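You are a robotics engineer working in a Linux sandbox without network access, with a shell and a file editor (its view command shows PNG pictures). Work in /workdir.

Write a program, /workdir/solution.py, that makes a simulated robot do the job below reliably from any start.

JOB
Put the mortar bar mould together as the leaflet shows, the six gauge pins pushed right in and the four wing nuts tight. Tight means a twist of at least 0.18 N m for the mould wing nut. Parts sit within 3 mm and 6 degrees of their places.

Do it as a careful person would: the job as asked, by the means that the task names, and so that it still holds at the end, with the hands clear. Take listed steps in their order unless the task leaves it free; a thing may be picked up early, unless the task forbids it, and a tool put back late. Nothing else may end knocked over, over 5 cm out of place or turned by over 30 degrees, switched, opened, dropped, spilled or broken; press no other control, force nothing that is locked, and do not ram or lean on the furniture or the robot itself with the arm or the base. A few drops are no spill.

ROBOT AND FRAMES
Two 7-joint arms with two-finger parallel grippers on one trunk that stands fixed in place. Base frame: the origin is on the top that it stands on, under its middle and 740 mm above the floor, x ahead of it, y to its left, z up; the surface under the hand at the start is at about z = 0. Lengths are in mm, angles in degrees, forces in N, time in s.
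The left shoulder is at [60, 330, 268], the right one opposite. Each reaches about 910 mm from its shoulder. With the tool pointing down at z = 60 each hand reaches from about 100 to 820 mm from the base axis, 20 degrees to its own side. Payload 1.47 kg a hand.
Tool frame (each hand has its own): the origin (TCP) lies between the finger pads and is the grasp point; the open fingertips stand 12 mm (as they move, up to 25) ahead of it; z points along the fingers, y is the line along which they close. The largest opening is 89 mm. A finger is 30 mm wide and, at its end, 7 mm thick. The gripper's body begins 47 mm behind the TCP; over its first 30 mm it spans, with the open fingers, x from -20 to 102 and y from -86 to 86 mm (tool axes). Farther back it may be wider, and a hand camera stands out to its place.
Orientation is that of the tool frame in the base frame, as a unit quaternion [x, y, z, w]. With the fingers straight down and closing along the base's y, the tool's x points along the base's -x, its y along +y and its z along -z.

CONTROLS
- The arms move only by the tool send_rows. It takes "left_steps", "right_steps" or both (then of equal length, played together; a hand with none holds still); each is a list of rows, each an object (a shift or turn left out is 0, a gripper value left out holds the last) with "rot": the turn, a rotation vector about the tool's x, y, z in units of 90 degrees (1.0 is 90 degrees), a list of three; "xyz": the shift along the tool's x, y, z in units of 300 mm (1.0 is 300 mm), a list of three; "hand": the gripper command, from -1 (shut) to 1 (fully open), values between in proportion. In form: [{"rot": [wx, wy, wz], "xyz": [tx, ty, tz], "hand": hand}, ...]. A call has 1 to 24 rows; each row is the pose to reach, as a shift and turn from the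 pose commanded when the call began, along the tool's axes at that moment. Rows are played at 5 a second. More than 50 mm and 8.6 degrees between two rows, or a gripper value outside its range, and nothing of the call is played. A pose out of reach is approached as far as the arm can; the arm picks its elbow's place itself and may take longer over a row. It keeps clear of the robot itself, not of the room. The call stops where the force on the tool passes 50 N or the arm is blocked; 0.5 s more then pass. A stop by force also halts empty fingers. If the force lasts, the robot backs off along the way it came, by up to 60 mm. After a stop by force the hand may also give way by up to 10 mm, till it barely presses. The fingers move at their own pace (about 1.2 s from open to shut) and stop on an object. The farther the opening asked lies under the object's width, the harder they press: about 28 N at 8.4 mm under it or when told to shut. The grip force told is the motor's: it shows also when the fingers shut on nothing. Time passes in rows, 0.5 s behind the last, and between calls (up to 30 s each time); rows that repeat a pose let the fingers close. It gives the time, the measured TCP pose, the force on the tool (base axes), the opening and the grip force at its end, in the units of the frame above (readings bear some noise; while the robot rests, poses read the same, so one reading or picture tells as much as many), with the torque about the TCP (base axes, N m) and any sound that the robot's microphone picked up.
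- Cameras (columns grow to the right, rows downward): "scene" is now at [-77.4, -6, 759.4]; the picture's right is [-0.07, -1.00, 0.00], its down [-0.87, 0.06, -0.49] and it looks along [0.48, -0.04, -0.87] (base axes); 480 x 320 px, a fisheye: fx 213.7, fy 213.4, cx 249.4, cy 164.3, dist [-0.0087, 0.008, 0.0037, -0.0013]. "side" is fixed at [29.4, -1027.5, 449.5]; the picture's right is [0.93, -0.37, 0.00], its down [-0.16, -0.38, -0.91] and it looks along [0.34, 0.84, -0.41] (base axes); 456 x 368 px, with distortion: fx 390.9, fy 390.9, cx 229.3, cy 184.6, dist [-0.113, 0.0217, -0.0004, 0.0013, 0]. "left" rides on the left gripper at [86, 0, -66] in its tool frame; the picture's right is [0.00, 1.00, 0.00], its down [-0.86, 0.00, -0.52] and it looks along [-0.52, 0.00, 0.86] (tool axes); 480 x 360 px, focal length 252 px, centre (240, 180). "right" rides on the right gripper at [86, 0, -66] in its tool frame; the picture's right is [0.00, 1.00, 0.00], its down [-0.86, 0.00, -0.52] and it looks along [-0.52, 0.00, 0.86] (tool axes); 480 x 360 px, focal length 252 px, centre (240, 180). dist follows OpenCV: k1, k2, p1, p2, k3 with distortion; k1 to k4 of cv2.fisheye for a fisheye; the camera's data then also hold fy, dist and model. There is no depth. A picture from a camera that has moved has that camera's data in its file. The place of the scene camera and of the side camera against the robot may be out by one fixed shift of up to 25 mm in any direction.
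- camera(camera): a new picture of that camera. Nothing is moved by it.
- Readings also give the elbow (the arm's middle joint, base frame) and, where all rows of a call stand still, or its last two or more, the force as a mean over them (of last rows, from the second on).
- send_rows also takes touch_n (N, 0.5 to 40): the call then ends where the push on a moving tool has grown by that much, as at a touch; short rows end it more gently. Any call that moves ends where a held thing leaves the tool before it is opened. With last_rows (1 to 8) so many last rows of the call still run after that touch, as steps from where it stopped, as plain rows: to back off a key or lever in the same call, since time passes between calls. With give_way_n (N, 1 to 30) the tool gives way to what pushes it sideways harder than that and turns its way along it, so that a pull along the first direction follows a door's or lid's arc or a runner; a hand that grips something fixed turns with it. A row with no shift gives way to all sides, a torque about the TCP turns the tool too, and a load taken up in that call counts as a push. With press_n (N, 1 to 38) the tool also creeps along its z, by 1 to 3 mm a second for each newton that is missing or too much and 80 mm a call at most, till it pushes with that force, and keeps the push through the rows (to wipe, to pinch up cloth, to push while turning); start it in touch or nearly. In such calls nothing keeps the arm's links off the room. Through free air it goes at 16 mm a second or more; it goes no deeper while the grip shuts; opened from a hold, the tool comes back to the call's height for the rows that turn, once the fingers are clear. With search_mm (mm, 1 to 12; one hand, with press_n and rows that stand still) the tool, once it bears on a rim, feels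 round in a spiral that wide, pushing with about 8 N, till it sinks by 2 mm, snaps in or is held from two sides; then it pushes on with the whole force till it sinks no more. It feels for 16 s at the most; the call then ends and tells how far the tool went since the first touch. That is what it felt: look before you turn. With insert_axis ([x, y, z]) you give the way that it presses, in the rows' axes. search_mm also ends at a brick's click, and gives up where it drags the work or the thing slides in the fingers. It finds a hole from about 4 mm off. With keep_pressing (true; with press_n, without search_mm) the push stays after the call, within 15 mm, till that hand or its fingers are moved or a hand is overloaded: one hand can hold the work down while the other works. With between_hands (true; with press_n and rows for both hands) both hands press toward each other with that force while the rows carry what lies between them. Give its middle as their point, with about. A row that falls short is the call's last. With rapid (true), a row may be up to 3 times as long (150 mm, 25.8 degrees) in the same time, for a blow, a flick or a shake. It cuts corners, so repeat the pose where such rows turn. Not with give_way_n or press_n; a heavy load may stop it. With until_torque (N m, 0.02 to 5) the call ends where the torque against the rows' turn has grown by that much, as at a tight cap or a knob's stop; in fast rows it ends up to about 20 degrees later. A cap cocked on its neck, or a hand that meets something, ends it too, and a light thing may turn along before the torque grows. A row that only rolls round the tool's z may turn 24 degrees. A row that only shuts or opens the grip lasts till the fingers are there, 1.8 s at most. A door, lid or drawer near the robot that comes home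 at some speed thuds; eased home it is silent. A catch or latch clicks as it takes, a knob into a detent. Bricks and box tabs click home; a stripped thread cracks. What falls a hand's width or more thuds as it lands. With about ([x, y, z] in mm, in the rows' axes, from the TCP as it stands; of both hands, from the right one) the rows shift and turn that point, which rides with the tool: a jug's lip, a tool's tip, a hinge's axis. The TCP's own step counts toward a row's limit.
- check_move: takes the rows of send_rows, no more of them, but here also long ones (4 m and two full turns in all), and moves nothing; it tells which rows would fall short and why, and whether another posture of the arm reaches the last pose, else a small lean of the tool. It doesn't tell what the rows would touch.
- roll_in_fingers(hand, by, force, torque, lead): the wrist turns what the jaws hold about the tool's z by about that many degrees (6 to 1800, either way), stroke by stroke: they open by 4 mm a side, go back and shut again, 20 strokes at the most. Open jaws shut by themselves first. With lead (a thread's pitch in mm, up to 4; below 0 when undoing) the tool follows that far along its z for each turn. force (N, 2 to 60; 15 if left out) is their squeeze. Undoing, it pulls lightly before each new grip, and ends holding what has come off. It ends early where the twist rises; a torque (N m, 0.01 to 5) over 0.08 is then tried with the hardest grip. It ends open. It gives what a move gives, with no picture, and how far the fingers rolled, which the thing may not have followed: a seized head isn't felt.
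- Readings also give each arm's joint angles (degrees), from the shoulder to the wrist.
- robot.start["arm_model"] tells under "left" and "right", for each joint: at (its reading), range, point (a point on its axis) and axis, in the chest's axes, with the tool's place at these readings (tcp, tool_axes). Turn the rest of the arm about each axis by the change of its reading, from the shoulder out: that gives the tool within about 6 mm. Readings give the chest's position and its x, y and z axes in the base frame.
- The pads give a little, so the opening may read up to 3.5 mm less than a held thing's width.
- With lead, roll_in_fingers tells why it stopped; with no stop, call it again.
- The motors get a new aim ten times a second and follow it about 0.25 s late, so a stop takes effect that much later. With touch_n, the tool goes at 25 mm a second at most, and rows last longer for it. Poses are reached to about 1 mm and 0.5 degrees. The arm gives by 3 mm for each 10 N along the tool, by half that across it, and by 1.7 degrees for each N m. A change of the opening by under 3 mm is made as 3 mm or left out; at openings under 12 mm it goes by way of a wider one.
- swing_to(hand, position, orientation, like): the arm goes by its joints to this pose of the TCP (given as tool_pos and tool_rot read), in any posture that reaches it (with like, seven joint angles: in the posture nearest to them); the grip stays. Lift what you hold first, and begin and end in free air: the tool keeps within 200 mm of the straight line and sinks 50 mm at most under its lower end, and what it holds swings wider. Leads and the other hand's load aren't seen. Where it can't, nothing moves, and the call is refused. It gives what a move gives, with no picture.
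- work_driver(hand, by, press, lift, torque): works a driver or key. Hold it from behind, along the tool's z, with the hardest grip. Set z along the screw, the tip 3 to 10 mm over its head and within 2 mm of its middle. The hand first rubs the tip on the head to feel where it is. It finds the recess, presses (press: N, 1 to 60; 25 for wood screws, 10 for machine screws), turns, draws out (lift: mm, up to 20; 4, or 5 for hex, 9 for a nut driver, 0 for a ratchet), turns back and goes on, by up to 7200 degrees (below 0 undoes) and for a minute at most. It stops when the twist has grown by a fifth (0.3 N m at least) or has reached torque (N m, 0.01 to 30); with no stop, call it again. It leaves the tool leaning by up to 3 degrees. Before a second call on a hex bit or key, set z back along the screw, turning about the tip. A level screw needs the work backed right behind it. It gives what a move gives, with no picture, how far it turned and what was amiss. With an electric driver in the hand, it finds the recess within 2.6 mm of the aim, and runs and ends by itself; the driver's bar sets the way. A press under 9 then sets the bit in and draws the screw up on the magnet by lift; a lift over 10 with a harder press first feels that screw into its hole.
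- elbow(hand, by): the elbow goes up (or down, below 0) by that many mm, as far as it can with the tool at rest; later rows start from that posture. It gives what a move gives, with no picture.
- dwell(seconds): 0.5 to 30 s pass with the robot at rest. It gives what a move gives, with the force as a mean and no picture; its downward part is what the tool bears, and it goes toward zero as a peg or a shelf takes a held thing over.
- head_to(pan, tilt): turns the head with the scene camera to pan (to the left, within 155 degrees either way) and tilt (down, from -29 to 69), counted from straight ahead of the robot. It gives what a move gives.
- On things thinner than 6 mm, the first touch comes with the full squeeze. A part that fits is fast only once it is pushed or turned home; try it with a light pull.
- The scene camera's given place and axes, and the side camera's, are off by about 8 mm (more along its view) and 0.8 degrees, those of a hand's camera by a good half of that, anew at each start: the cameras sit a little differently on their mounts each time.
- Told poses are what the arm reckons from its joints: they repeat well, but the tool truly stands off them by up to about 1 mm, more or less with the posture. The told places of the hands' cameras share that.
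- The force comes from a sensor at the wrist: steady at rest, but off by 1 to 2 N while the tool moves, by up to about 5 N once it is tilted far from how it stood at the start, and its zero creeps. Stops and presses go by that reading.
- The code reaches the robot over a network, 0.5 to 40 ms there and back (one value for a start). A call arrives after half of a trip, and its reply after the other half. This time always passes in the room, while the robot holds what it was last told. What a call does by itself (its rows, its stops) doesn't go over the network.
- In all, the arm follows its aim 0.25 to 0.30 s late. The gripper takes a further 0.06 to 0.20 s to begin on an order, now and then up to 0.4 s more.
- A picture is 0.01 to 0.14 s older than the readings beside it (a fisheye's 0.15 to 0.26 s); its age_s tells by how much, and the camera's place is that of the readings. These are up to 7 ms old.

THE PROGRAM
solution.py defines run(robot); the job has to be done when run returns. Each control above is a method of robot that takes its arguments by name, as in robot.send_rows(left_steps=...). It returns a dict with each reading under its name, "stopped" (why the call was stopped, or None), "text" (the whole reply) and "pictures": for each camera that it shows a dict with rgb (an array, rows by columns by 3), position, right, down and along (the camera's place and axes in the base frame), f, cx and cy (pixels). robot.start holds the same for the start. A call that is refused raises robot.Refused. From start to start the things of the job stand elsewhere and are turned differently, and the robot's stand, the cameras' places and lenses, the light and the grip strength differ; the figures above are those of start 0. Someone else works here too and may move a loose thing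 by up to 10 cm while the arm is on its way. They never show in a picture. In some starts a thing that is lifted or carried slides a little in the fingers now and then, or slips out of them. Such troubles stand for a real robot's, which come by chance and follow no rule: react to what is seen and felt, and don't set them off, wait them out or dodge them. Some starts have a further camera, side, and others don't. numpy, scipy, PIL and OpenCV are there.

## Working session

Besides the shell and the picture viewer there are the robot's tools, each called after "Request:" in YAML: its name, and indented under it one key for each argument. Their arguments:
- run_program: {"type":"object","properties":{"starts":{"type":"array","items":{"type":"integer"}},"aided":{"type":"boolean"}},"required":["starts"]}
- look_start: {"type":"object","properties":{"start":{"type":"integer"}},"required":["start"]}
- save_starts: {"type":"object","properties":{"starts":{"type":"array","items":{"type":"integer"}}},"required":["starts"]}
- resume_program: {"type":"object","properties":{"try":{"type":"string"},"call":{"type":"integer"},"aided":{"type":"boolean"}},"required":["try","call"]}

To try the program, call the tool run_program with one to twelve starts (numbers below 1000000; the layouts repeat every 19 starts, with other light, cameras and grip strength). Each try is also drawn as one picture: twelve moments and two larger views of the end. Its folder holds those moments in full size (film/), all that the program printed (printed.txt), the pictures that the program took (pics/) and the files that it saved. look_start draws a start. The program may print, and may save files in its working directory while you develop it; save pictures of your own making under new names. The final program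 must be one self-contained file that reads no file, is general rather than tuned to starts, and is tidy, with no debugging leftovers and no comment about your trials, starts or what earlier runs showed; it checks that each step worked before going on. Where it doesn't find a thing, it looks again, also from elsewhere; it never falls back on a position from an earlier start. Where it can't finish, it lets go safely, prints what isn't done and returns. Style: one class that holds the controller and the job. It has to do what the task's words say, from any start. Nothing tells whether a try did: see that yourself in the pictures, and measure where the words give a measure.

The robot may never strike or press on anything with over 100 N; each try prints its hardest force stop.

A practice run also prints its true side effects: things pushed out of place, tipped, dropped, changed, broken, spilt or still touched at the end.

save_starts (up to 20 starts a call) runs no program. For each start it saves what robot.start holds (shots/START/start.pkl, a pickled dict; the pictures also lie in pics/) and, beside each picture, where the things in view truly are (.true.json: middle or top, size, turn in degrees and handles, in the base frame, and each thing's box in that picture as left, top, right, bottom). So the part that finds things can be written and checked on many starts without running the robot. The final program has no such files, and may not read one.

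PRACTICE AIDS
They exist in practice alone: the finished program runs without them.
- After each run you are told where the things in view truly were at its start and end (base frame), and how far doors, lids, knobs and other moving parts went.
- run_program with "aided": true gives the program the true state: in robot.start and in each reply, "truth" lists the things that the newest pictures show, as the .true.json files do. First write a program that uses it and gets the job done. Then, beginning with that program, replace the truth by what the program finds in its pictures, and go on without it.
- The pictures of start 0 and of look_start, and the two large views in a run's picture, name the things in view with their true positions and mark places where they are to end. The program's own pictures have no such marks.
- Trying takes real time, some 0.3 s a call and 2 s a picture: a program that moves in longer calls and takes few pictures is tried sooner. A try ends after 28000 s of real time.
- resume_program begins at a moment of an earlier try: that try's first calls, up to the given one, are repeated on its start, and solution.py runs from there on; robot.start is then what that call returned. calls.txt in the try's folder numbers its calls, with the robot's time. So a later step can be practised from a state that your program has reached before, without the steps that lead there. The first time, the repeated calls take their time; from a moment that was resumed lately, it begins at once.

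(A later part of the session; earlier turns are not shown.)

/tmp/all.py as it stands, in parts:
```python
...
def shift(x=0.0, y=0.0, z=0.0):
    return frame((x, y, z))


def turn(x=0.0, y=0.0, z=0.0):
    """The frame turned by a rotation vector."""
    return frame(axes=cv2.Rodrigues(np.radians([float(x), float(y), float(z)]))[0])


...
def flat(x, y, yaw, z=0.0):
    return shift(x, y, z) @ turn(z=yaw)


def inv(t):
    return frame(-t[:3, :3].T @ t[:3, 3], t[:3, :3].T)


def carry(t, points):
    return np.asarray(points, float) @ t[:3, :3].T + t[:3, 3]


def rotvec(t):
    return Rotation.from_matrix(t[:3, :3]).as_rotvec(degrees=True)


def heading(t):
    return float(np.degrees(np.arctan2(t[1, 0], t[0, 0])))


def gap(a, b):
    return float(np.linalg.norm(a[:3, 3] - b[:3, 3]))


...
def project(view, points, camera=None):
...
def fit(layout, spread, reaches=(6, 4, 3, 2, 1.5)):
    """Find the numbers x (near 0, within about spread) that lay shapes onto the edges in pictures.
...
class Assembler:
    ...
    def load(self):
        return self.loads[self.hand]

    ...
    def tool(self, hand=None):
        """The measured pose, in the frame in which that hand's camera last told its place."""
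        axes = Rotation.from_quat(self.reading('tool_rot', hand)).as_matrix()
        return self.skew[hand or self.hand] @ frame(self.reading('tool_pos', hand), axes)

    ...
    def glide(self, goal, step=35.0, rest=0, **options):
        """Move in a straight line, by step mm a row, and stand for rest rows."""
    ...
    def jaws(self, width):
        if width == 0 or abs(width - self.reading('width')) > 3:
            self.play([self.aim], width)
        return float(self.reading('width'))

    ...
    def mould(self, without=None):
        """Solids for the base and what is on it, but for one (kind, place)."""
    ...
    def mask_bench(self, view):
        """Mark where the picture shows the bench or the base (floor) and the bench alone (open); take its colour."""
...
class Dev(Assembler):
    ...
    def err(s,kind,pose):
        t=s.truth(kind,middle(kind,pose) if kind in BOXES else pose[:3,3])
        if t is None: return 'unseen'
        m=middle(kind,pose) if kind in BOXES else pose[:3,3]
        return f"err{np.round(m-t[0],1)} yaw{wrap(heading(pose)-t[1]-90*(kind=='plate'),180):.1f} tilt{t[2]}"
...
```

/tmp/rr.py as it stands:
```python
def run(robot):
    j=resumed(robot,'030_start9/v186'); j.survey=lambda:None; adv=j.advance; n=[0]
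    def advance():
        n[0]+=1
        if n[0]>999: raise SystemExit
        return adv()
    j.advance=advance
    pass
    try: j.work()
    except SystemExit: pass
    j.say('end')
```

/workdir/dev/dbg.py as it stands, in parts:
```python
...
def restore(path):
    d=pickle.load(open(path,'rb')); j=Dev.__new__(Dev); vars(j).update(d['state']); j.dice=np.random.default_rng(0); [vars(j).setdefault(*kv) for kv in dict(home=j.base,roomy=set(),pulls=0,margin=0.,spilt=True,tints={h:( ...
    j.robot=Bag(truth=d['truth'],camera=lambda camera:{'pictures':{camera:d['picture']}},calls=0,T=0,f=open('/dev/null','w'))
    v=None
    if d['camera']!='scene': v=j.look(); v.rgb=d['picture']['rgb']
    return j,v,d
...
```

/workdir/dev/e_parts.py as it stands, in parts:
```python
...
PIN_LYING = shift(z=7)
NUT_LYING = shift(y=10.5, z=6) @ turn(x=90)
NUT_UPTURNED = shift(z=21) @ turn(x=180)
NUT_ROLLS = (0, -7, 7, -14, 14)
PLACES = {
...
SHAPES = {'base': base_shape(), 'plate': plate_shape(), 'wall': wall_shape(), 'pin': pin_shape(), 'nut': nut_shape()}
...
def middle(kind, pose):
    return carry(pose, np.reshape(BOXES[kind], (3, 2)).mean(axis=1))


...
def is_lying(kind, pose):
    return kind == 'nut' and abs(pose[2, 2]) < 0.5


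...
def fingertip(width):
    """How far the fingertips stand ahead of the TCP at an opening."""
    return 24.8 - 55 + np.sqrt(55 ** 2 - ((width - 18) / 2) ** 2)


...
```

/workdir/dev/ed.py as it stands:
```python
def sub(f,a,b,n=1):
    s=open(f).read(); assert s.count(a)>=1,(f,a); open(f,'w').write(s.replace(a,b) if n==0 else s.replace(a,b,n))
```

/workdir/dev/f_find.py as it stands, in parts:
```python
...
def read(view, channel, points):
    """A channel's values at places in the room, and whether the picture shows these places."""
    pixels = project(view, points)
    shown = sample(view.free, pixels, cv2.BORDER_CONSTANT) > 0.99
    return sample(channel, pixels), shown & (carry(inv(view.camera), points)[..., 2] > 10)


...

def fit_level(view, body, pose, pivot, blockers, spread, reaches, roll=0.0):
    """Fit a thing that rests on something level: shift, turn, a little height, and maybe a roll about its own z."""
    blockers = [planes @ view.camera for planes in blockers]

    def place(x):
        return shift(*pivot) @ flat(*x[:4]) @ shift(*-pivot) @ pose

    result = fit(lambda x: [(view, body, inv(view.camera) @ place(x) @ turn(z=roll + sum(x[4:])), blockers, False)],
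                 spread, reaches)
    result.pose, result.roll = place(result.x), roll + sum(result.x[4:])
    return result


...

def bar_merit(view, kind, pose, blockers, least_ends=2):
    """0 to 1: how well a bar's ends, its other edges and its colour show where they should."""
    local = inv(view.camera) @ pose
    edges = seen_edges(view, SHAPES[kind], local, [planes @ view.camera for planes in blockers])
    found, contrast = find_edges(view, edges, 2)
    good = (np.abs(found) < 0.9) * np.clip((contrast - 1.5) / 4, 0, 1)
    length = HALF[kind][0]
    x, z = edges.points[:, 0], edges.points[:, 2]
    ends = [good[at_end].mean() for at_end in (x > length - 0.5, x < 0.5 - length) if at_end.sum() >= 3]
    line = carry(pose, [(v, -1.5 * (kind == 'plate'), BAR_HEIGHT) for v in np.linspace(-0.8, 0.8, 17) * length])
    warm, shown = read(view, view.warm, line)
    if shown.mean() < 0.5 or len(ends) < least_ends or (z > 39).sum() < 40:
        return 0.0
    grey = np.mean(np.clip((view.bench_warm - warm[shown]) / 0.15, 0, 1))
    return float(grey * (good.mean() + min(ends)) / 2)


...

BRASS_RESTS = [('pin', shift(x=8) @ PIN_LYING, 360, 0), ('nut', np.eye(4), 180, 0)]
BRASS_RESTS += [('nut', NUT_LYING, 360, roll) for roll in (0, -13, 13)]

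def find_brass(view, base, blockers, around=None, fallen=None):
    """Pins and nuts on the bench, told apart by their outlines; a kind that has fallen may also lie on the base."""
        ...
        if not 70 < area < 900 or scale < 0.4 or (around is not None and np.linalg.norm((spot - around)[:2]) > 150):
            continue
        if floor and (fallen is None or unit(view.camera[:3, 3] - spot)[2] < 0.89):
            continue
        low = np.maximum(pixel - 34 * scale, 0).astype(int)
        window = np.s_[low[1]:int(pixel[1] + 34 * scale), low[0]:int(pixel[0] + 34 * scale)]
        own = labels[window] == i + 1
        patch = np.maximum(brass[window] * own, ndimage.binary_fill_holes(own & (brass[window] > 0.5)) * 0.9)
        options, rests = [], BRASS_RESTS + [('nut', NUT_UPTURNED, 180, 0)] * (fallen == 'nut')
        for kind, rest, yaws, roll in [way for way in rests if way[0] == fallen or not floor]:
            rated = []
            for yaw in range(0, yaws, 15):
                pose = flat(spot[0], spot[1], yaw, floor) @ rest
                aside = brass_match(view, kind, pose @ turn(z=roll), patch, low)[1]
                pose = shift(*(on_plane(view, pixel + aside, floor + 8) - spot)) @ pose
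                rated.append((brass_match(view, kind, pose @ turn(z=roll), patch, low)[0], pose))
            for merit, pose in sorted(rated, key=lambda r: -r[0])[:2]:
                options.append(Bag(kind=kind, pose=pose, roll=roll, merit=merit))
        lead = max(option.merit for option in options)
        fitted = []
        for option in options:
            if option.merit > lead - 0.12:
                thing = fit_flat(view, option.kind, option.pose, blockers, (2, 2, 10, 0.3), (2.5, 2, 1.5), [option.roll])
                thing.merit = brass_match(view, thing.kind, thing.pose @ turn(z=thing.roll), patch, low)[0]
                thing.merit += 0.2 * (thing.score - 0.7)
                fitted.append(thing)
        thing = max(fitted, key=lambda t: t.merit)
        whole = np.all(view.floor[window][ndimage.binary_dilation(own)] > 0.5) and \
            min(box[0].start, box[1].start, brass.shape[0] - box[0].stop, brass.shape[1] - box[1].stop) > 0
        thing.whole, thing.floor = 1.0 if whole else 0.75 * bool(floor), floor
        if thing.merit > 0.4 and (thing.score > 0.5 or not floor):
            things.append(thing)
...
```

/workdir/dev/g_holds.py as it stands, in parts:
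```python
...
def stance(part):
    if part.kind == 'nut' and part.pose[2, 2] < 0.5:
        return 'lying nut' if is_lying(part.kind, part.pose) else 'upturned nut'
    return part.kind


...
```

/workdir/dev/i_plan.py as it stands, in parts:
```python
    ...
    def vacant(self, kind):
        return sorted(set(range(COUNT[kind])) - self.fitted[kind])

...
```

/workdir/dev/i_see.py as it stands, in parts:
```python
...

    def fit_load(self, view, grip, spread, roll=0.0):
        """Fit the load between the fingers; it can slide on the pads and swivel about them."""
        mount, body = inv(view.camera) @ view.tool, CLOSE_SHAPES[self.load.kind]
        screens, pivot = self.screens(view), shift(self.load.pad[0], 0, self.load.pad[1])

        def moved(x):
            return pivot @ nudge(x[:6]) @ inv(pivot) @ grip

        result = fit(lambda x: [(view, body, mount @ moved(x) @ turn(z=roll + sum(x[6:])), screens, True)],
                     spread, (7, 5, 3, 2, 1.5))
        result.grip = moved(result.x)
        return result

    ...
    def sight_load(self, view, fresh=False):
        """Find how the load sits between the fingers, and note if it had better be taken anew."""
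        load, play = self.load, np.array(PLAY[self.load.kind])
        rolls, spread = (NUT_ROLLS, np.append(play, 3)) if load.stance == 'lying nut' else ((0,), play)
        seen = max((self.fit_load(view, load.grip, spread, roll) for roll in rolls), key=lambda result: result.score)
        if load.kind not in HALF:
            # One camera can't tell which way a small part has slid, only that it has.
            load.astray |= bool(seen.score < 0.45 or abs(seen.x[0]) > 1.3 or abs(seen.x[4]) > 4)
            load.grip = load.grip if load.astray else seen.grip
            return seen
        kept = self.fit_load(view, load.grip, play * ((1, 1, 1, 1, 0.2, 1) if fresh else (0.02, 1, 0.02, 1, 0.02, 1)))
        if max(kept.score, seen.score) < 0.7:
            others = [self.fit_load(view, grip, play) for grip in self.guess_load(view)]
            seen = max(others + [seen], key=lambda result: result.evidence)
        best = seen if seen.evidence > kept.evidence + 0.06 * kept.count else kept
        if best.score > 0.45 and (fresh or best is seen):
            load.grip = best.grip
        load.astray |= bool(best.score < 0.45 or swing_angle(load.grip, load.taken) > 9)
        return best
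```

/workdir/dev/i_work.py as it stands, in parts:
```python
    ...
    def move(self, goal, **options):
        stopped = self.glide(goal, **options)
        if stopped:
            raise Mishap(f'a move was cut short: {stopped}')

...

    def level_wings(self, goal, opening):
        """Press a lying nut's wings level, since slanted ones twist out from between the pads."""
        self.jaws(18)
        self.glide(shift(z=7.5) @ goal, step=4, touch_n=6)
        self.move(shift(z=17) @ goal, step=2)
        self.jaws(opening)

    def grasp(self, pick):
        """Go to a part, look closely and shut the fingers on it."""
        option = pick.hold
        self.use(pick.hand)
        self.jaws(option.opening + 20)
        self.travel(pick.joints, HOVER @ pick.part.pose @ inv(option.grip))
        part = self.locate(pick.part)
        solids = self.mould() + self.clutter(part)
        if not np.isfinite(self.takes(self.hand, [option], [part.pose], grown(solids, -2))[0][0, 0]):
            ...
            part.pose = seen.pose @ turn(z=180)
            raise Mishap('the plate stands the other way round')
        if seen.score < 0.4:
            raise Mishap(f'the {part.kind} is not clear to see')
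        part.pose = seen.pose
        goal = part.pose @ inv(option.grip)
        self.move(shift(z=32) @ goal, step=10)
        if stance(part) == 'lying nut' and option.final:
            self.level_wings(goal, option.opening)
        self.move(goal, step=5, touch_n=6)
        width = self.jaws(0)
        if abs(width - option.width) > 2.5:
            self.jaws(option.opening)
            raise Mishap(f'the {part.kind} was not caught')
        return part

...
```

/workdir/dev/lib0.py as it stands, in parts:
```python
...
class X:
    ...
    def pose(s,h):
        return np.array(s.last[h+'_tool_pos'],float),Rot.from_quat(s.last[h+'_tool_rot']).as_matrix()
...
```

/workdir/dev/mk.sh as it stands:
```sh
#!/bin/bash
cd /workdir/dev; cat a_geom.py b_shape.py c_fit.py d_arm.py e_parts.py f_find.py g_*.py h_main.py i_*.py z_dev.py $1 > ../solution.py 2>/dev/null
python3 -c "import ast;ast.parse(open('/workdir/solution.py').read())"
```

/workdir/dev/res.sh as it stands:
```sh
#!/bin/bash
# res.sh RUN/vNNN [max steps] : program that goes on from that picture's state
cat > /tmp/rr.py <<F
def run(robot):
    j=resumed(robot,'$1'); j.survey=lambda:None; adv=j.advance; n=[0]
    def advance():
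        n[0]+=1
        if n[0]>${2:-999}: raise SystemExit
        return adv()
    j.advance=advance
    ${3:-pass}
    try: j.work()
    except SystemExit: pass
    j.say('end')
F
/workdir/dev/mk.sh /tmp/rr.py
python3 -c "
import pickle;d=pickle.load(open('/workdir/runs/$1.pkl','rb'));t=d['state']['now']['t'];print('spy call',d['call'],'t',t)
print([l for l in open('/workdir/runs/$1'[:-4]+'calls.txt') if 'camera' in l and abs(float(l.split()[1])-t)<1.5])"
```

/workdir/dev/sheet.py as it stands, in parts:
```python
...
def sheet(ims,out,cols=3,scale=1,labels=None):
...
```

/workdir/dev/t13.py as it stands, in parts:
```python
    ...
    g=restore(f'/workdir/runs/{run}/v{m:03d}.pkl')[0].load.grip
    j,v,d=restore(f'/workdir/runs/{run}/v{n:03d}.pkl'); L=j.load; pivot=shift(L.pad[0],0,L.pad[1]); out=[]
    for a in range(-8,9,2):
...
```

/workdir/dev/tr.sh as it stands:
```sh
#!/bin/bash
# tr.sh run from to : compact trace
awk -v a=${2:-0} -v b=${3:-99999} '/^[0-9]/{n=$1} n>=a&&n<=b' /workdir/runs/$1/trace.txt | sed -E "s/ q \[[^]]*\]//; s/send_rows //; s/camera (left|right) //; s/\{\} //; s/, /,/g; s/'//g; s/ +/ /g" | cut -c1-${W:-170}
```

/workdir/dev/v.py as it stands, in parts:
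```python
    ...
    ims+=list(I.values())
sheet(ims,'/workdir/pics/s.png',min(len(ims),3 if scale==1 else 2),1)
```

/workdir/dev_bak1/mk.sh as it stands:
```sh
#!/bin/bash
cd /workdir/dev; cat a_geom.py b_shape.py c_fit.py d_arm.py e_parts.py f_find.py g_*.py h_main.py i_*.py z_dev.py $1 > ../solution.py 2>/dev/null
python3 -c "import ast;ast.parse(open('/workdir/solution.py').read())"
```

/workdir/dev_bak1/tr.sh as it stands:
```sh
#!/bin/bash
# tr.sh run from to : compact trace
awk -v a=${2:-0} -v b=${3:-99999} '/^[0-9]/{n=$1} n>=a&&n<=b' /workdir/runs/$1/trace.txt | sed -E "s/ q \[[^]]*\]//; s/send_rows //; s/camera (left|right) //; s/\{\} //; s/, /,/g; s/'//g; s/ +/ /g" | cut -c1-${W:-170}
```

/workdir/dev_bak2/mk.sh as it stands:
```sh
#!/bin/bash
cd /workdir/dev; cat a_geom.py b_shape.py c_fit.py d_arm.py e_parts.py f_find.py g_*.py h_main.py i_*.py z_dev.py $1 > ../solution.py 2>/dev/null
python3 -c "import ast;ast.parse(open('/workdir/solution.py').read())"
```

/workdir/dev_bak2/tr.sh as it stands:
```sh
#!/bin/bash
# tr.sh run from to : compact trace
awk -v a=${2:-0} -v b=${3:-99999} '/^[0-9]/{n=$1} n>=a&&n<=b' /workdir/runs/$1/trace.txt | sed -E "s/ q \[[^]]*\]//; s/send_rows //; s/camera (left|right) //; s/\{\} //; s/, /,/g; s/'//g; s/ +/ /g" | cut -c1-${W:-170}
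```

```bash
cd /workdir/dev; python3 - <<'E'
from ed import sub
sub('e_parts.py',"NUT_ROLLS = (0, -7, 7, -14, 14)","""NUT_ROLLS = [turn(z=roll) for roll in (0, -7, 7, -14, 14)]
NUT_NOD = shift(0, -6, 11) @ turn(x=23) @ shift(0, 6, -11)""")
s=open('f_find.py').read()
a=s.index("def fit_level"); b=s.index("def bar_merit")
s=s[:a]+'''def fit_level(view, body, pose, pivot, blockers, spread, reaches, lean=np.eye(4)):
    """Fit a thing that rests on something level: shift, turn, a little height, and maybe a roll about its own z."""
    blockers = [planes @ view.camera for planes in blockers]

    def place(x):
        return shift(*pivot) @ flat(*x[:4]) @ shift(*-pivot) @ pose

    result = fit(lambda x: [(view, body, inv(view.camera) @ place(x) @ lean @ turn(z=sum(x[4:])), blockers, False)],
                 spread, reaches)
    result.pose, result.lean = place(result.x), lean @ turn(z=sum(result.x[4:]))
    return result


def fit_flat(view, kind, pose, blockers, spread, reaches, leans=(*NUT_ROLLS, NUT_NOD)):
    """The pose found is a level one; a lying nut may lean from it till one wing or both touch the bench."""
    leans, spread = (leans, spread + (3,)) if is_lying(kind, pose) else ([np.eye(4)], spread)
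    fits = [fit_level(view, SHAPES[kind], pose, middle(kind, pose), blockers, spread, reaches, lean) for lean in leans]
    result = max(fits, key=lambda found: found.score)
    result.kind = kind
    return result


'''+s[b:]
s=s.replace("""BRASS_RESTS = [('pin', shift(x=8) @ PIN_LYING, 360, 0), ('nut', np.eye(4), 180, 0)]
BRASS_RESTS += [('nut', NUT_LYING, 360, roll) for roll in (0, -13, 13)]""","""BRASS_RESTS = [('pin', shift(x=8) @ PIN_LYING, 360, np.eye(4)), ('nut', np.eye(4), 180, np.eye(4))]
BRASS_RESTS += [('nut', NUT_LYING, 360, lean) for lean in (np.eye(4), turn(z=-13), turn(z=13), NUT_NOD)]""")
s=s.replace("[('nut', NUT_UPTURNED, 180, 0)]","[('nut', NUT_UPTURNED, 180, np.eye(4))]")
s=s.replace("for kind, rest, yaws, roll in","for kind, rest, yaws, lean in").replace("pose @ turn(z=roll), patch","pose @ lean, patch").replace("roll=roll, merit","lean=lean, merit").replace("[option.roll]","[option.lean]").replace("thing.pose @ turn(z=thing.roll)","thing.pose @ thing.lean")
open('f_find.py','w').write(s)
sub('i_see.py',"def fit_load(self, view, grip, spread, roll=0.0):","def fit_load(self, view, grip, spread, lean=np.eye(4)):")
sub('i_see.py',"mount @ moved(x) @ turn(z=roll + sum(x[6:]))","mount @ moved(x) @ lean @ turn(z=sum(x[6:]))")
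sub('i_see.py',"""        rolls, spread = (NUT_ROLLS, np.append(play, 3)) if load.stance == 'lying nut' else ((0,), play)
        seen = max((self.fit_load(view, load.grip, spread, roll) for roll in rolls)""","""        leans, spread = (NUT_ROLLS, np.append(play, 3)) if load.stance == 'lying nut' else ([np.eye(4)], play)
        seen = max((self.fit_load(view, load.grip, spread, lean) for lean in leans)""")
s=open('i_work.py').read()
a=s.index("    def level_wings"); b=s.index("    def grasp")
s=s[:a]+'''    def level_wings(self, pose, option):
        """Press a lying nut level by the roots of its wings, since slanted ones twist out from between the pads."""
        goal = pose @ inv(option.grip)
        edge = carry(goal, (-15 * np.sign(option.pitch), 0, fingertip(17)))
        press = shift(*(carry(pose, (0, 0, 6.5)) - edge)) @ goal
        self.jaws(17)
        self.move(shift(z=14) @ press, step=8)
        self.glide(press, step=2, touch_n=6)
        self.move(shift(z=10) @ press, step=2)
        self.jaws(option.opening)
        self.move(shift(z=15) @ goal, step=8)

'''+s[b:]
s=s.replace("self.level_wings(goal, option.opening)","self.level_wings(part.pose, option)")
open('i_work.py','w').write(s)
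E
grep -n "roll" f_find.py i_see.py; cat > t26.py <<'E'
"lying nuts in grasp views: lean found against truth"
from dbg import *
for run in sys.argv[1:]:
    for p in sorted(glob.glob(f'/workdir/runs/{run}/v*.pkl')):
        d=pickle.load(open(p,'rb'))
        if d['where'][-1] not in('grasp','locate') or len(d['state']['fitted']['pin'])<6: continue
        j,v,d=restore(p); j.mask_bench(v); tcp=v.tool[:3,3]
        part=min(j.loose,key=lambda q:np.linalg.norm((middle(q.kind,q.pose)-tcp)[:2]))
        if stance(part)!='lying nut': continue
        r=fit_flat(v,'nut',part.pose,j.mould(),(3,3,4,.3),(6,4,3,2,1.5))
        F=[f for f in find_brass(v,j.base,j.mould(),part.spot,'nut') if gap(f.pose,part.pose)<25]
        print(p[14:-4],d['where'][-1],f'{r.score:.2f}',rotvec(r.lean).round(),j.err('nut',r.pose@r.lean),'|',[(stance(f),round(f.score,2),rotvec(f.lean).round().tolist()) for f in F],flush=True)
E
(timeout 500 python3 t26.py 035_start9 > /tmp/a.txt & sleep 2; timeout 500 python3 t26.py 030_start0 030_start9 027_start3 > /tmp/b.txt; wait); cat /tmp/a.txt /tmp/b.txt | sed 's/np.float64//g'
```

```text
f_find.py:146:    """Fit a thing that rests on something level: shift, turn, a little height, and maybe a roll about its own z."""
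i_see.py:76:        for out, roll in itertools.product((0, 4, 8, 12), (0, 30)):
i_see.py:77:            pose = seat @ shift(x=-out) @ turn(x=roll)
035_start9/v006 locate 0.67 [  0.   0. -13.] err[-0.1  0.3  0.1] yaw-0.4 tilt90 | [('lying nut', 0.67, [0.0, 0.0, -12.0])]
035_start9/v007 grasp 0.67 [  0.   0. -13.] err[-0.2  0.3  0. ] yaw-0.6 tilt90 | [('lying nut', 0.68, [0.0, 0.0, -14.0])]
035_start9/v010 locate 0.62 [23. -0.  0.] err[ 0.5 -0.1 -0.2] yaw-0.1 tilt114 | [('lying nut', 0.6, [23.0, 0.0, -0.0])]
035_start9/v011 grasp 0.53 [23. -1.  3.] err[-0.3 -0.4 -0.2] yaw-6.1 tilt114 | [('lying nut', 0.71, [23.0, -0.0, 0.0])]
035_start9/v012 locate 0.67 [23. -0.  1.] err[-0.1 -0.2 -0.2] yaw-1.5 tilt114 | [('lying nut', 0.67, [23.0, -0.0, 0.0])]
035_start9/v013 grasp 0.69 [23.  0. -1.] err[ 0.2 -0.2 -0.1] yaw1.4 tilt114 | [('lying nut', 0.64, [23.0, 0.0, -2.0])]
035_start9/v016 locate 0.44 [  0.   0. -15.] err[ 2.8  3.6 -0. ] yaw0.9 tilt114 | [('lying nut', 0.58, [23.0, -0.0, 0.0])]
035_start9/v017 grasp 0.63 [23. -0.  1.] err[ 0.5  0.2 -0.2] yaw-2.2 tilt114 | [('lying nut', 0.63, [23.0, -0.0, 1.0])]
035_start9/v018 locate 0.20 [0. 0. 8.] err[15.   0.6 -0.1] yaw-42.1 tilt90 | [('lying nut', 0.61, [0.0, 0.0, -13.0])]
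035_start9/v019 locate 0.74 [  0.   0. -15.] err[ 0.3  1.  -0. ] yaw1.6 tilt90 | [('lying nut', 0.75, [0.0, 0.0, -15.0])]
035_start9/v020 grasp 0.72 [  0.   0. -14.] err[0.3 0.4 0.1] yaw0.9 tilt90 | [('lying nut', 0.73, [0.0, 0.0, -13.0])]
035_start9/v023 locate 0.67 [23.  0. -0.] err[ 0.4 -0.3 -0.2] yaw0.2 tilt114 | [('lying nut', 0.66, [23.0, 0.0, -1.0])]
035_start9/v024 grasp 0.69 [23.  0. -1.] err[ 0.3 -0.9 -0.1] yaw2.1 tilt114 | [('lying nut', 0.64, [23.0, 0.0, -1.0])]
035_start9/v027 locate 0.40 [0. 0. 7.] err[ 1.1  1.7 -0. ] yaw-7.3 tilt114 | [('lying nut', 0.63, [23.0, -0.0, 0.0])]
035_start9/v028 grasp 0.59 [23. -0.  2.] err[ 0.9  0.3 -0.2] yaw-4.2 tilt114 | [('lying nut', 0.6, [23.0, 0.0, -0.0])]
035_start9/v031 locate 0.70 [23. -0.  0.] err[ 0.4  0.5 -0.3] yaw-1.2 tilt114 | [('lying nut', 0.72, [23.0, 0.0, -0.0])]
035_start9/v032 grasp 0.70 [23.  0. -2.] err[ 1.2  0.5 -0.2] yaw2.8 tilt114 | [('lying nut', 0.71, [23.0, 0.0, -1.0])]
035_start9/v035 locate 0.67 [23.  0. -0.] err[-0.1  0.  -0.2] yaw0.2 tilt114 | [('lying nut', 0.67, [23.0, 0.0, -0.0])]
035_start9/v036 grasp 0.66 [23. -0.  0.] err[-0.   0.2 -0.2] yaw-0.5 tilt114 | [('lying nut', 0.67, [23.0, -0.0, 0.0])]
035_start9/v037 locate 0.66 [23. -0.  1.] err[-0.1 -0.2 -0.2] yaw-1.4 tilt114 | [('lying nut', 0.66, [23.0, -0.0, 1.0])]
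035_start9/v038 grasp 0.73 [23. -0.  1.] err[-0.3 -0.2 -0.2] yaw-1.0 tilt114 | [('lying nut', 0.74, [23.0, -0.0, 0.0])]
035_start9/v041 locate 0.39 [ 0.  0. -6.] err[ 1.9  4.  -0. ] yaw-4.1 tilt114 | [('lying nut', 0.6, [23.0, -0.0, 1.0])]
030_start0/v108 locate 0.71 [ 0.  0. -7.] err[-1.9  0.3  0. ] yaw2.7 tilt90 | [('lying nut', 0.53, [0.0, 0.0, 0.0])]
030_start0/v109 grasp 0.73 [ 0.  0. -1.] err[-1.7 -0.   0. ] yaw-0.9 tilt90 | [('lying nut', 0.73, [0.0, 0.0, -1.0])]
030_start0/v112 locate 0.71 [ 0.  0. -6.] err[ 53.4 -92.4   0. ] yaw30.5 tilt90 | [('lying nut', 0.64, [0.0, 0.0, -11.0])]
030_start0/v113 grasp 0.57 [ 0.  0. -2.] err[ 53.6 -92.3  -0. ] yaw31.7 tilt90 | [('lying nut', 0.53, [0.0, 0.0, -0.0])]
030_start0/v116 locate 0.74 [ 0.  0. 10.] err[-93.2 128.3 -63. ] yaw-29.9 tilt0 | [('lying nut', 0.73, [0.0, 0.0, 13.0])]
030_start0/v117 grasp 0.66 [ 0.  0. 13.] err[-93.  128.2 -62.9] yaw-31.1 tilt0 | [('lying nut', 0.7, [0.0, 0.0, 14.0])]
030_start0/v120 locate 0.77 [0. 0. 0.] err[-1.3  0.1  0. ] yaw0.4 tilt90 | [('lying nut', 0.46, [23.0, -1.0, 3.0])]
030_start0/v121 grasp 0.65 [ 0.  0. -3.] err[-0.4 -0.5  0. ] yaw-1.7 tilt90 | [('lying nut', 0.63, [0.0, 0.0, -1.0])]
030_start0/v124 locate 0.84 [ 0.  0. 14.] err[-1.1  1.1  0. ] yaw-0.7 tilt90 | [('lying nut', 0.84, [0.0, 0.0, 13.0])]
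030_start0/v125 grasp 0.78 [ 0.  0. 15.] err[-1.2  0.8  0. ] yaw-1.8 tilt90 | [('lying nut', 0.79, [0.0, 0.0, 14.0])]
030_start9/v165 locate 0.66 [0. 0. 0.] err[ 0.2 -0.1  0. ] yaw-0.3 tilt90 | [('lying nut', 0.65, [0.0, 0.0, 1.0])]
030_start9/v166 grasp 0.56 [ 0.  0. -2.] err[-0.3 -0.1  0.1] yaw1.0 tilt90 | [('lying nut', 0.57, [0.0, 0.0, -1.0])]
030_start9/v169 locate 0.71 [ 0.  0. 10.] err[-239.6   -8.7    0. ] yaw-75.0 tilt90 | [('upturned nut', 0.41, [0.0, 0.0, 0.0])]
030_start9/v170 grasp 0.74 [ 0.  0. -3.] err[-238.6   -9.5    0.1] yaw-68.5 tilt90 | [('lying nut', 0.7, [0.0, 0.0, 0.0])]
030_start9/v174 locate 0.74 [ 0.  0. 15.] err[-137.5 -112.4  -63. ] yaw-9.3 tilt0 | [('lying nut', 0.74, [0.0, 0.0, 14.0])]
030_start9/v175 grasp 0.69 [ 0.  0. 10.] err[-137.7 -111.8  -63. ] yaw-6.1 tilt0 | [('lying nut', 0.69, [0.0, 0.0, 13.0])]
030_start9/v178 locate 0.67 [0. 0. 6.] err[ 0.8 -1.1  0. ] yaw2.6 tilt90 | [('lying nut', 0.64, [0.0, 0.0, 0.0])]
030_start9/v179 grasp 0.61 [0. 0. 4.] err[ 1.1 -1.4 -0. ] yaw2.3 tilt90 | [('lying nut', 0.62, [0.0, 0.0, 0.0])]
030_start9/v183 locate 0.65 [ 0.  0. 10.] err[ 0.  -0.2  0. ] yaw0.3 tilt90 | [('lying nut', 0.68, [0.0, 0.0, 12.0])]
030_start9/v184 grasp 0.66 [ 0.  0. 13.] err[0.4 0.1 0. ] yaw1.9 tilt90 | [('lying nut', 0.64, [0.0, 0.0, 13.0])]
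027_start3/v111 locate 0.00 [  0.   0. -14.] err[25.6 91.9  0. ] yaw-2.8 tilt90 | []
027_start3/v112 locate 0.81 [ 0.  0. 12.] err[0.5 0.2 0. ] yaw-0.4 tilt90 | [('lying nut', 0.81, [0.0, 0.0, 12.0])]
027_start3/v113 grasp 0.74 [ 0.  0. 12.] err[0.1 0.3 0.1] yaw1.1 tilt90 | [('lying nut', 0.74, [0.0, 0.0, 12.0])]
027_start3/v116 locate 0.89 [ 0.  0. 12.] err[-0.1  0.8  0. ] yaw1.1 tilt90 | [('lying nut', 0.85, [0.0, 0.0, 12.0])]
027_start3/v117 grasp 0.77 [ 0.  0. 13.] err[0.2 1.1 0. ] yaw1.6 tilt90 | [('lying nut', 0.76, [0.0, 0.0, 13.0])]
027_start3/v118 locate 0.83 [0. 0. 5.] err[ 0.1 -0.1 -0. ] yaw-1.9 tilt90 | [('lying nut', 0.83, [0.0, 0.0, -1.0])]
027_start3/v119 grasp 0.76 [ 0.  0. -5.] err[ 0.1  0.1 -0. ] yaw2.5 tilt90 | [('lying nut', 0.77, [0.0, 0.0, -2.0])]
027_start3/v122 locate 0.85 [0. 0. 6.] err[ 0.1  0.4 -0. ] yaw1.7 tilt90 | [('lying nut', 0.78, [0.0, 0.0, 11.0])]
027_start3/v123 grasp 0.70 [ 0.  0. -0.] err[0.3 0.1 0.1] yaw-0.3 tilt90 | [('lying nut', 0.71, [0.0, 0.0, -0.0])]
027_start3/v126 locate 0.34 [  0.   0. -15.] err[ 1.8  2.6 -0. ] yaw52.9 tilt90 | [('lying nut', 0.74, [0.0, 0.0, 13.0])]
027_start3/v127 locate 0.85 [0. 0. 7.] err[-0.2  0.1  0. ] yaw2.4 tilt90 | [('lying nut', 0.82, [0.0, 0.0, 11.0])]
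027_start3/v128 grasp 0.71 [ 0.  0. 12.] err[ 0.2  0.2 -0.1] yaw0.7 tilt90 | [('lying nut', 0.76, [0.0, 0.0, 14.0])]
027_start3/v131 locate 0.78 [ 0.  0. 13.] err[ 0.6 -0.1  0. ] yaw1.0 tilt90 | [('lying nut', 0.78, [0.0, 0.0, 13.0])]
027_start3/v132 grasp 0.73 [ 0.  0. 13.] err[0.8 0.  0.1] yaw0.8 tilt90 | [('lying nut', 0.74, [0.0, 0.0, 13.0])]
027_start3/v136 locate 0.73 [23. -0.  1.] err[ 0.3 -0.1 -0.3] yaw-1.3 tilt114 | [('lying nut', 0.71, [23.0, -0.0, 1.0])]
027_start3/v137 grasp 0.67 [23.  0. -0.] err[-0.3  0.1 -0.3] yaw-0.7 tilt114 | [('lying nut', 0.54, [23.0, 0.0, -1.0])]
027_start3/v138 locate 0.67 [23. -0.  1.] err[ 0.5 -0.5 -0.2] yaw-1.0 tilt114 | [('lying nut', 0.7, [23.0, -0.0, 1.0])]
027_start3/v139 grasp 0.67 [23.  0. -1.] err[-0.2  0.4 -0.3] yaw0.2 tilt114 | [('lying nut', 0.64, [23.0, 0.0, -1.0])]
027_start3/v140 locate 0.71 [23. -0.  1.] err[ 0.4 -0.3 -0.2] yaw-0.5 tilt114 | [('lying nut', 0.72, [23.0, -0.0, 1.0])]
027_start3/v141 grasp 0.64 [23.  0. -1.] err[-0.1  0.  -0.2] yaw0.3 tilt114 | [('lying nut', 0.37, [23.0, 0.0, -2.0])]
027_start3/v142 locate 0.77 [23. -0.  0.] err[ 0.5 -0.7 -0.2] yaw-1.1 tilt114 | [('lying nut', 0.77, [23.0, -0.0, 0.0])]
027_start3/v143 grasp 0.76 [23.  0. -1.] err[ 0.3  0.  -0.3] yaw1.2 tilt114 | [('lying nut', 0.75, [23.0, 0.0, -1.0])]
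027_start3/v146 locate 0.81 [23.  0. -0.] err[ 0.1  0.1 -0.2] yaw0.7 tilt114 | [('lying nut', 0.78, [23.0, -0.0, 0.0])]
027_start3/v147 grasp 0.76 [23. -0.  0.] err[ 0.1  0.5 -0.2] yaw-0.1 tilt114 | [('lying nut', 0.75, [23.0, -0.0, 2.0])]
027_start3/v150 locate 0.67 [23. -0.  1.] err[-0.2  0.1 -0.2] yaw-0.8 tilt114 | [('lying nut', 0.69, [23.0, -0.0, 0.0])]
027_start3/v151 grasp 0.76 [23.  0. -1.] err[-0.1 -0.3 -0.2] yaw0.8 tilt114 | [('lying nut', 0.73, [23.0, 0.0, -2.0])]
027_start3/v152 locate 0.61 [23. -0.  0.] err[ 0.4  0.2 -0.2] yaw1.7 tilt114 | [('lying nut', 0.83, [23.0, 0.0, -1.0])]
027_start3/v153 grasp 0.75 [23. -0.  1.] err[ 0.   0.3 -0.3] yaw-2.2 tilt114 | [('lying nut', 0.37, [23.0, 0.0, -1.0])]
027_start3/v156 locate 0.81 [23. -0.  0.] err[ 0.2  0.7 -0.2] yaw-0.1 tilt114 | [('lying nut', 0.81, [23.0, 0.0, -0.0])]
027_start3/v157 grasp 0.74 [23. -0.  1.] err[ 0.   1.  -0.2] yaw0.3 tilt114 | [('lying nut', 0.73, [23.0, -0.0, 1.0])]
027_start3/v160 locate 0.60 [23. -0.  0.] err[ 2.   0.4 -0.2] yaw0.5 tilt114 | [('lying nut', 0.79, [23.0, -0.0, 0.0])]
027_start3/v161 grasp 0.78 [23.  0. -1.] err[-0.1  0.4 -0.1] yaw1.6 tilt114 | [('lying nut', 0.78, [23.0, 0.0, -0.0])]
027_start3/v162 locate 0.67 [23.  0. -0.] err[ 1.1 -0.  -0.2] yaw0.8 tilt114 | [('lying nut', 0.79, [23.0, 0.0, -1.0])]
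027_start3/v163 grasp 0.74 [23. -0.  1.] err[-0.2  0.7 -0.2] yaw-1.5 tilt114 | [('lying nut', 0.37, [23.0, -0.0, 1.0])]
```

```bash
cd /workdir/dev; ./res.sh 035_start9/v010 999
```

```text
spy call 44 t 1543.2
['880 1543.2 s camera\n']
```

Request:
resume_program:
  try: "035_start9"
  call: 880
  aided: true

```text
start 9: the program ran to its end; ended at 2813 s after 840 calls; force stops 0; side effects: none; picture: runs/036_start9/film.png
truly, at the start (base frame, mm): mould base middle [465.0, -18.0, 33.0], turned -179.0 degrees; end plate middle [643.0, 115.0, 20.0], turned -175.0 degrees; gauge pin middle [653.0, -109.0, 7.0], turned 167.0 degrees; gauge pin middle [704.0, -23.0, 7.0], turned -33.0 degrees; gauge pin middle [752.0, -169.0, 7.0], turned 14.0 degrees; mould wall middle [794.0, 207.0, 20.0], turned 108.0 degrees; mould wall middle [861.0, 18.0, 20.0], turned 169.0 degrees; end plate middle [290.0, 17.0, 20.0], turned 170.0 degrees; gauge pin middle [166.0, -153.0, 7.0], turned -1.0 degrees; gauge pin middle [316.0, -139.0, 7.0], turned 17.0 degrees; mould wall middle [225.0, 224.0, 20.0], turned 100.0 degrees; mould wall middle [100.0, -16.0, 20.0], turned 75.0 degrees; mould wing nut middle [480.0, -175.0, 6.0], turned 29.0 degrees; mould wing nut middle [684.0, -196.0, 11.0], turned -157.0 degrees; mould wing nut middle [334.0, -188.0, 6.0], turned 100.0 degrees; mould wing nut middle [240.0, -185.0, 6.0], turned -43.0 degrees
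truly, at the end (base frame, mm): mould base middle [465.0, -18.0, 33.0], turned -179.0 degrees; end plate middle [379.0, -20.0, 32.0], turned 1.0 degrees; gauge pin middle [552.0, 33.0, 32.0], turned -179.0 degrees; gauge pin middle [553.0, -67.0, 32.0], turned -179.0 degrees; mould wall middle [466.0, -93.0, 32.0], turned 1.0 degrees; mould wall middle [465.0, -43.0, 32.0], turned -179.0 degrees; end plate middle [550.0, -17.0, 32.0], turned -179.0 degrees; mould wall middle [464.0, 57.0, 32.0], turned -179.0 degrees; mould wall middle [464.0, 7.0, 32.0], turned 1.0 degrees; mould wing nut middle [549.0, 74.0, 63.0], turned -168.0 degrees; mould wing nut middle [377.0, 71.0, 63.0], turned 2.0 degrees; mould wing nut middle [380.0, -111.0, 63.0], turned 94.0 degrees
Giving up: advance did not succeed
Not done: 1 x pin not fitted, pins not checked
```

```bash
cd /workdir/dev; W=170 ./tr.sh 036_start9 0 999 | grep -E "#" | grep -v "# mould" | cut -c1-150 | head -70; W=150 ./tr.sh 036_start9 5 16
```

```text
 # PICK right lying nut [240. 0. 6.] -35 50 True 3.1
 # MISHAP Mishap(the nut is not where it was) [advance,fit_next,pick_up,pick_up,grasp,locate]
 # PICK left lying nut [254. -36. 6.] -35 50 True 3.9
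 # load nut 0.73 153 [-0.6 -0.1 -0. -0.1 -1.1 2.3] err[0.8 2.6 0.8] yaw-4.9 tilt90
 # load nut 0.76 154 [-0.1 -0.1 -0. 0. 1.1 -0.7] err[ 0.2 -0.6 -1.7] yaw13.1 tilt5
 # STEP fit_next (nut,) True 1594.1
 # nut 0 58.4 err[-171.7 -2.2 -0.1] yaw-76.6 tilt0
 # wings 74.3 [98 t=1715.7 real=304]
 # STEP tighten (0,) True 1715.7
 # nut 3 56.7 err[ 0.1 -0.3 -1.8] yaw-2.0 tilt0
 # wings 74.0 [162 t=1838.4 real=538]
 # STEP tighten (3,) True 1838.4
 # nut 1 58.4 err[ 1.1 0.4 -0.1] yaw-0.7 tilt0
 # wings 74.0 [228 t=1960.6 real=759]
 # STEP tighten (1,) True 1960.6
 # nut 2 57.2 err[-0. -0.3 -1.3] yaw0.1 tilt0
 # wings 74.3 [293 t=2082.8 real=1026]
 # STEP tighten (2,) True 2082.8
 # pin 0 0.4 err[ 1.3 0.7 -0.4] yaw-0.1 tilt15
 # pin 1 0.2 err[ 1.5 0.7 -0.4] yaw-0.1 tilt15
 # pin 2 0.8 err[ 1.8 0.7 -0.4] yaw-0.1 tilt15
 # STEP inspect_pins (0,) True 2087.7
 # pin 3 0.1 err[ 0.3 0. -0.6] yaw-0.1 tilt15
 # MISHAP Mishap(a pin is missing from the mould) [advance,inspect_pins,sight_pin,sight_pin,strike_off]
 # RETRIEVE pin [363. 24. 7.] 0.0 0 [300 t=2090.5 real=1034]
 # MISHAP Mishap(the pin is not where it was) [advance,fit_next,retrieve,retrieve]
 # STEP fit_next (pin,) False 2163.8
 # STEP fit_next (pin,) False 2213.1
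 # STEP fit_next (pin,) False 2269.3
 # STEP fit_next (pin,) False 2320.9
 # STEP fit_next (pin,) False 2357.4
 # RETRIEVE pin [365. 27. 7.] 0.0 0 [501 t=2357.4 real=1318]
 # MISHAP Mishap(the pin is not where it was) [advance,fit_next,retrieve,retrieve]
 # STEP fit_next (pin,) False 2423.4
 # STEP fit_next (pin,) False 2481.5
 # STEP fit_next (pin,) False 2533.9
 # STEP fit_next (pin,) False 2590.5
 # STEP fit_next (pin,) False 2640.7
 # STEP fit_next (pin,) False 2693.7
 # STEP fit_next (pin,) False 2756.3
 # STEP fit_next (pin,) False 2809.3
 # end [840 t=2812.6 real=1774]
5 left 1 t 1551.3 [407.2,329.9,663.9] F [0.7,-0.4,0.2] T [0.06,0.12,0.01] w 69.5 0.1 
6 swing_to left 0 t 1552.7 [451.9,59.9,429.6] F [1.2,-0.9,0.2] T [0.12,0.16,0.06] w 69.5 0.0 
7 swing_to left 0 t 1554.2 [251.1,-42.8,127.0] F [1.7,-1.7,1.0] T [0.14,0.24,0.18] w 69.5 0.1 
8 v002 [pick_up,grasp,locate]
9 left 1 t 1555.8 [251.6,-42.6,127.2] F [1.6,-1.7,1.0] T [0.14,0.23,0.18] w 49.6 0.1 
10 left 4 t 1557.2 [252.8,-41.4,67.2] F [1.9,-1.5,0.9] T [0.13,0.27,0.19] w 49.6 0.1 
11 v003 [pick_up,pick_up,grasp]
12 left 1 t 1558.5 [250.8,-40.6,59.6] F [1.8,-1.8,0.8] T [0.17,0.25,0.19] w 49.6 0.1 
13 left 1 t 1559.8 [250.8,-40.6,59.6] F [1.7,-1.7,0.8] T [0.15,0.24,0.18] w 16.7 0.0 
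14 left 2 t 1560.7 [254.5,-31.4,48.0] F [1.8,-1.5,1.1] T [0.11,0.27,0.2] w 16.7 0.0 
15 left 8 {touch_n: 6} t 1563.0 [254.3,-32.1,37.5] F [1.5,-1.2,2.0] T [0.16,0.24,0.18] w 16.7 0.1 stopped in row 8 (left hand): the force on the tool 
16 left 4 t 1564.4 [255.2,-31.2,44.0] F [1.7,-1.7,1.0] T [0.14,0.25,0.18] w 16.7 0.2 
```

```bash
cd /workdir/dev; cat > t27.py <<'E'
"views that show a given true spot: what is found there"
from dbg import *
run=sys.argv[1]; spot=np.array(eval(sys.argv[2]),float); a,b=int(sys.argv[3]),int(sys.argv[4]); ims=[]
for n in range(a,b+1):
    p=f'/workdir/runs/{run}/v{n:03d}.pkl'
    j,v,d=restore(p); px=project(v,spot)
    if not(40<px[0]<440 and 40<px[1]<320): continue
    j.mask_bench(v); F=[f for f in find_brass(v,j.base,j.mould(),spot,'pin' if j.vacant('pin') else 'nut') if np.linalg.norm(middle(f.kind,f.pose)-spot)<45]
    print(n,d['where'][-1],(v.camera[:3,3]-spot).round(),[(stance(f),(middle(f.kind,f.pose)-spot).round().tolist(),round(heading(f.pose)),round(float(f.merit),2),round(f.score,2),f.whole) for f in F])
    x,y=px.astype(int); im=v.rgb.copy(); im[v.floor<.5]=im[v.floor<.5]*.6+(60,0,60)
    im=cv2.resize(im[y-40:y+40,x-40:x+40],None,fx=3,fy=3,interpolation=cv2.INTER_CUBIC); cv2.putText(im,str(n),(3,15),0,.5,(255,0,0)); ims.append(im)
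sheet(ims[:18],'/workdir/pics/s.png',6,1)
E
grep camera ../runs/036_start9/trace.txt | sed -n '10,18p' | cut -c1-100; python3 t27.py 036_start9 "(340,33,7)" 12 50
```

```text
231 camera left v010 ['advance', 'advance', 'tighten']
297 camera left v011 ['advance', 'inspect_pins', 'look_at']
300 camera left v012 ['advance', 'inspect_pins', 'look_at']
303 camera left v013 ['retrieve', 'look_down', 'look_at']
306 camera left v014 ['search', 'look_down', 'look_at']
308 camera left v015 ['advance', 'fit_next', 'search']
310 camera left v016 ['advance', 'fit_next', 'search']
312 camera left v017 ['advance', 'fit_next', 'search']
314 camera left v018 ['advance', 'fit_next', 'search']
13 look_at [ 50.  -5. 269.] []
14 look_at [148. -31. 274.] []
15 search [ 60. -36. 331.] []
16 search [ 53.  93. 331.] []
17 search [-117. -212.  331.] [('pin', [23.0, -10.0, 0.0], -33, 0.93, 0.87, 0.0)]
19 look_at [147. -56. 273.] []
20 search [195. 130. 331.] []
21 search [-92. -38. 331.] [('pin', [21.0, -13.0, -0.0], -43, 0.81, 0.51, 0.0)]
24 search [ 203. -208.  330.] []
26 search [ 44. 279. 331.] []
31 search [ -95. -208.  331.] [('pin', [1.0, 1.0, 0.0], 159, 0.92, 0.81, 0.0)]
34 look_at [152. -33. 274.] []
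36 search [-26. -46. 321.] [('pin', [24.0, -9.0, 0.0], -26, 0.87, 0.77, 0.0)]
39 search [ 181. -212.  331.] []
49 look_at [118. -84. 233.] []
50 search [ 53.  92. 332.] []
```

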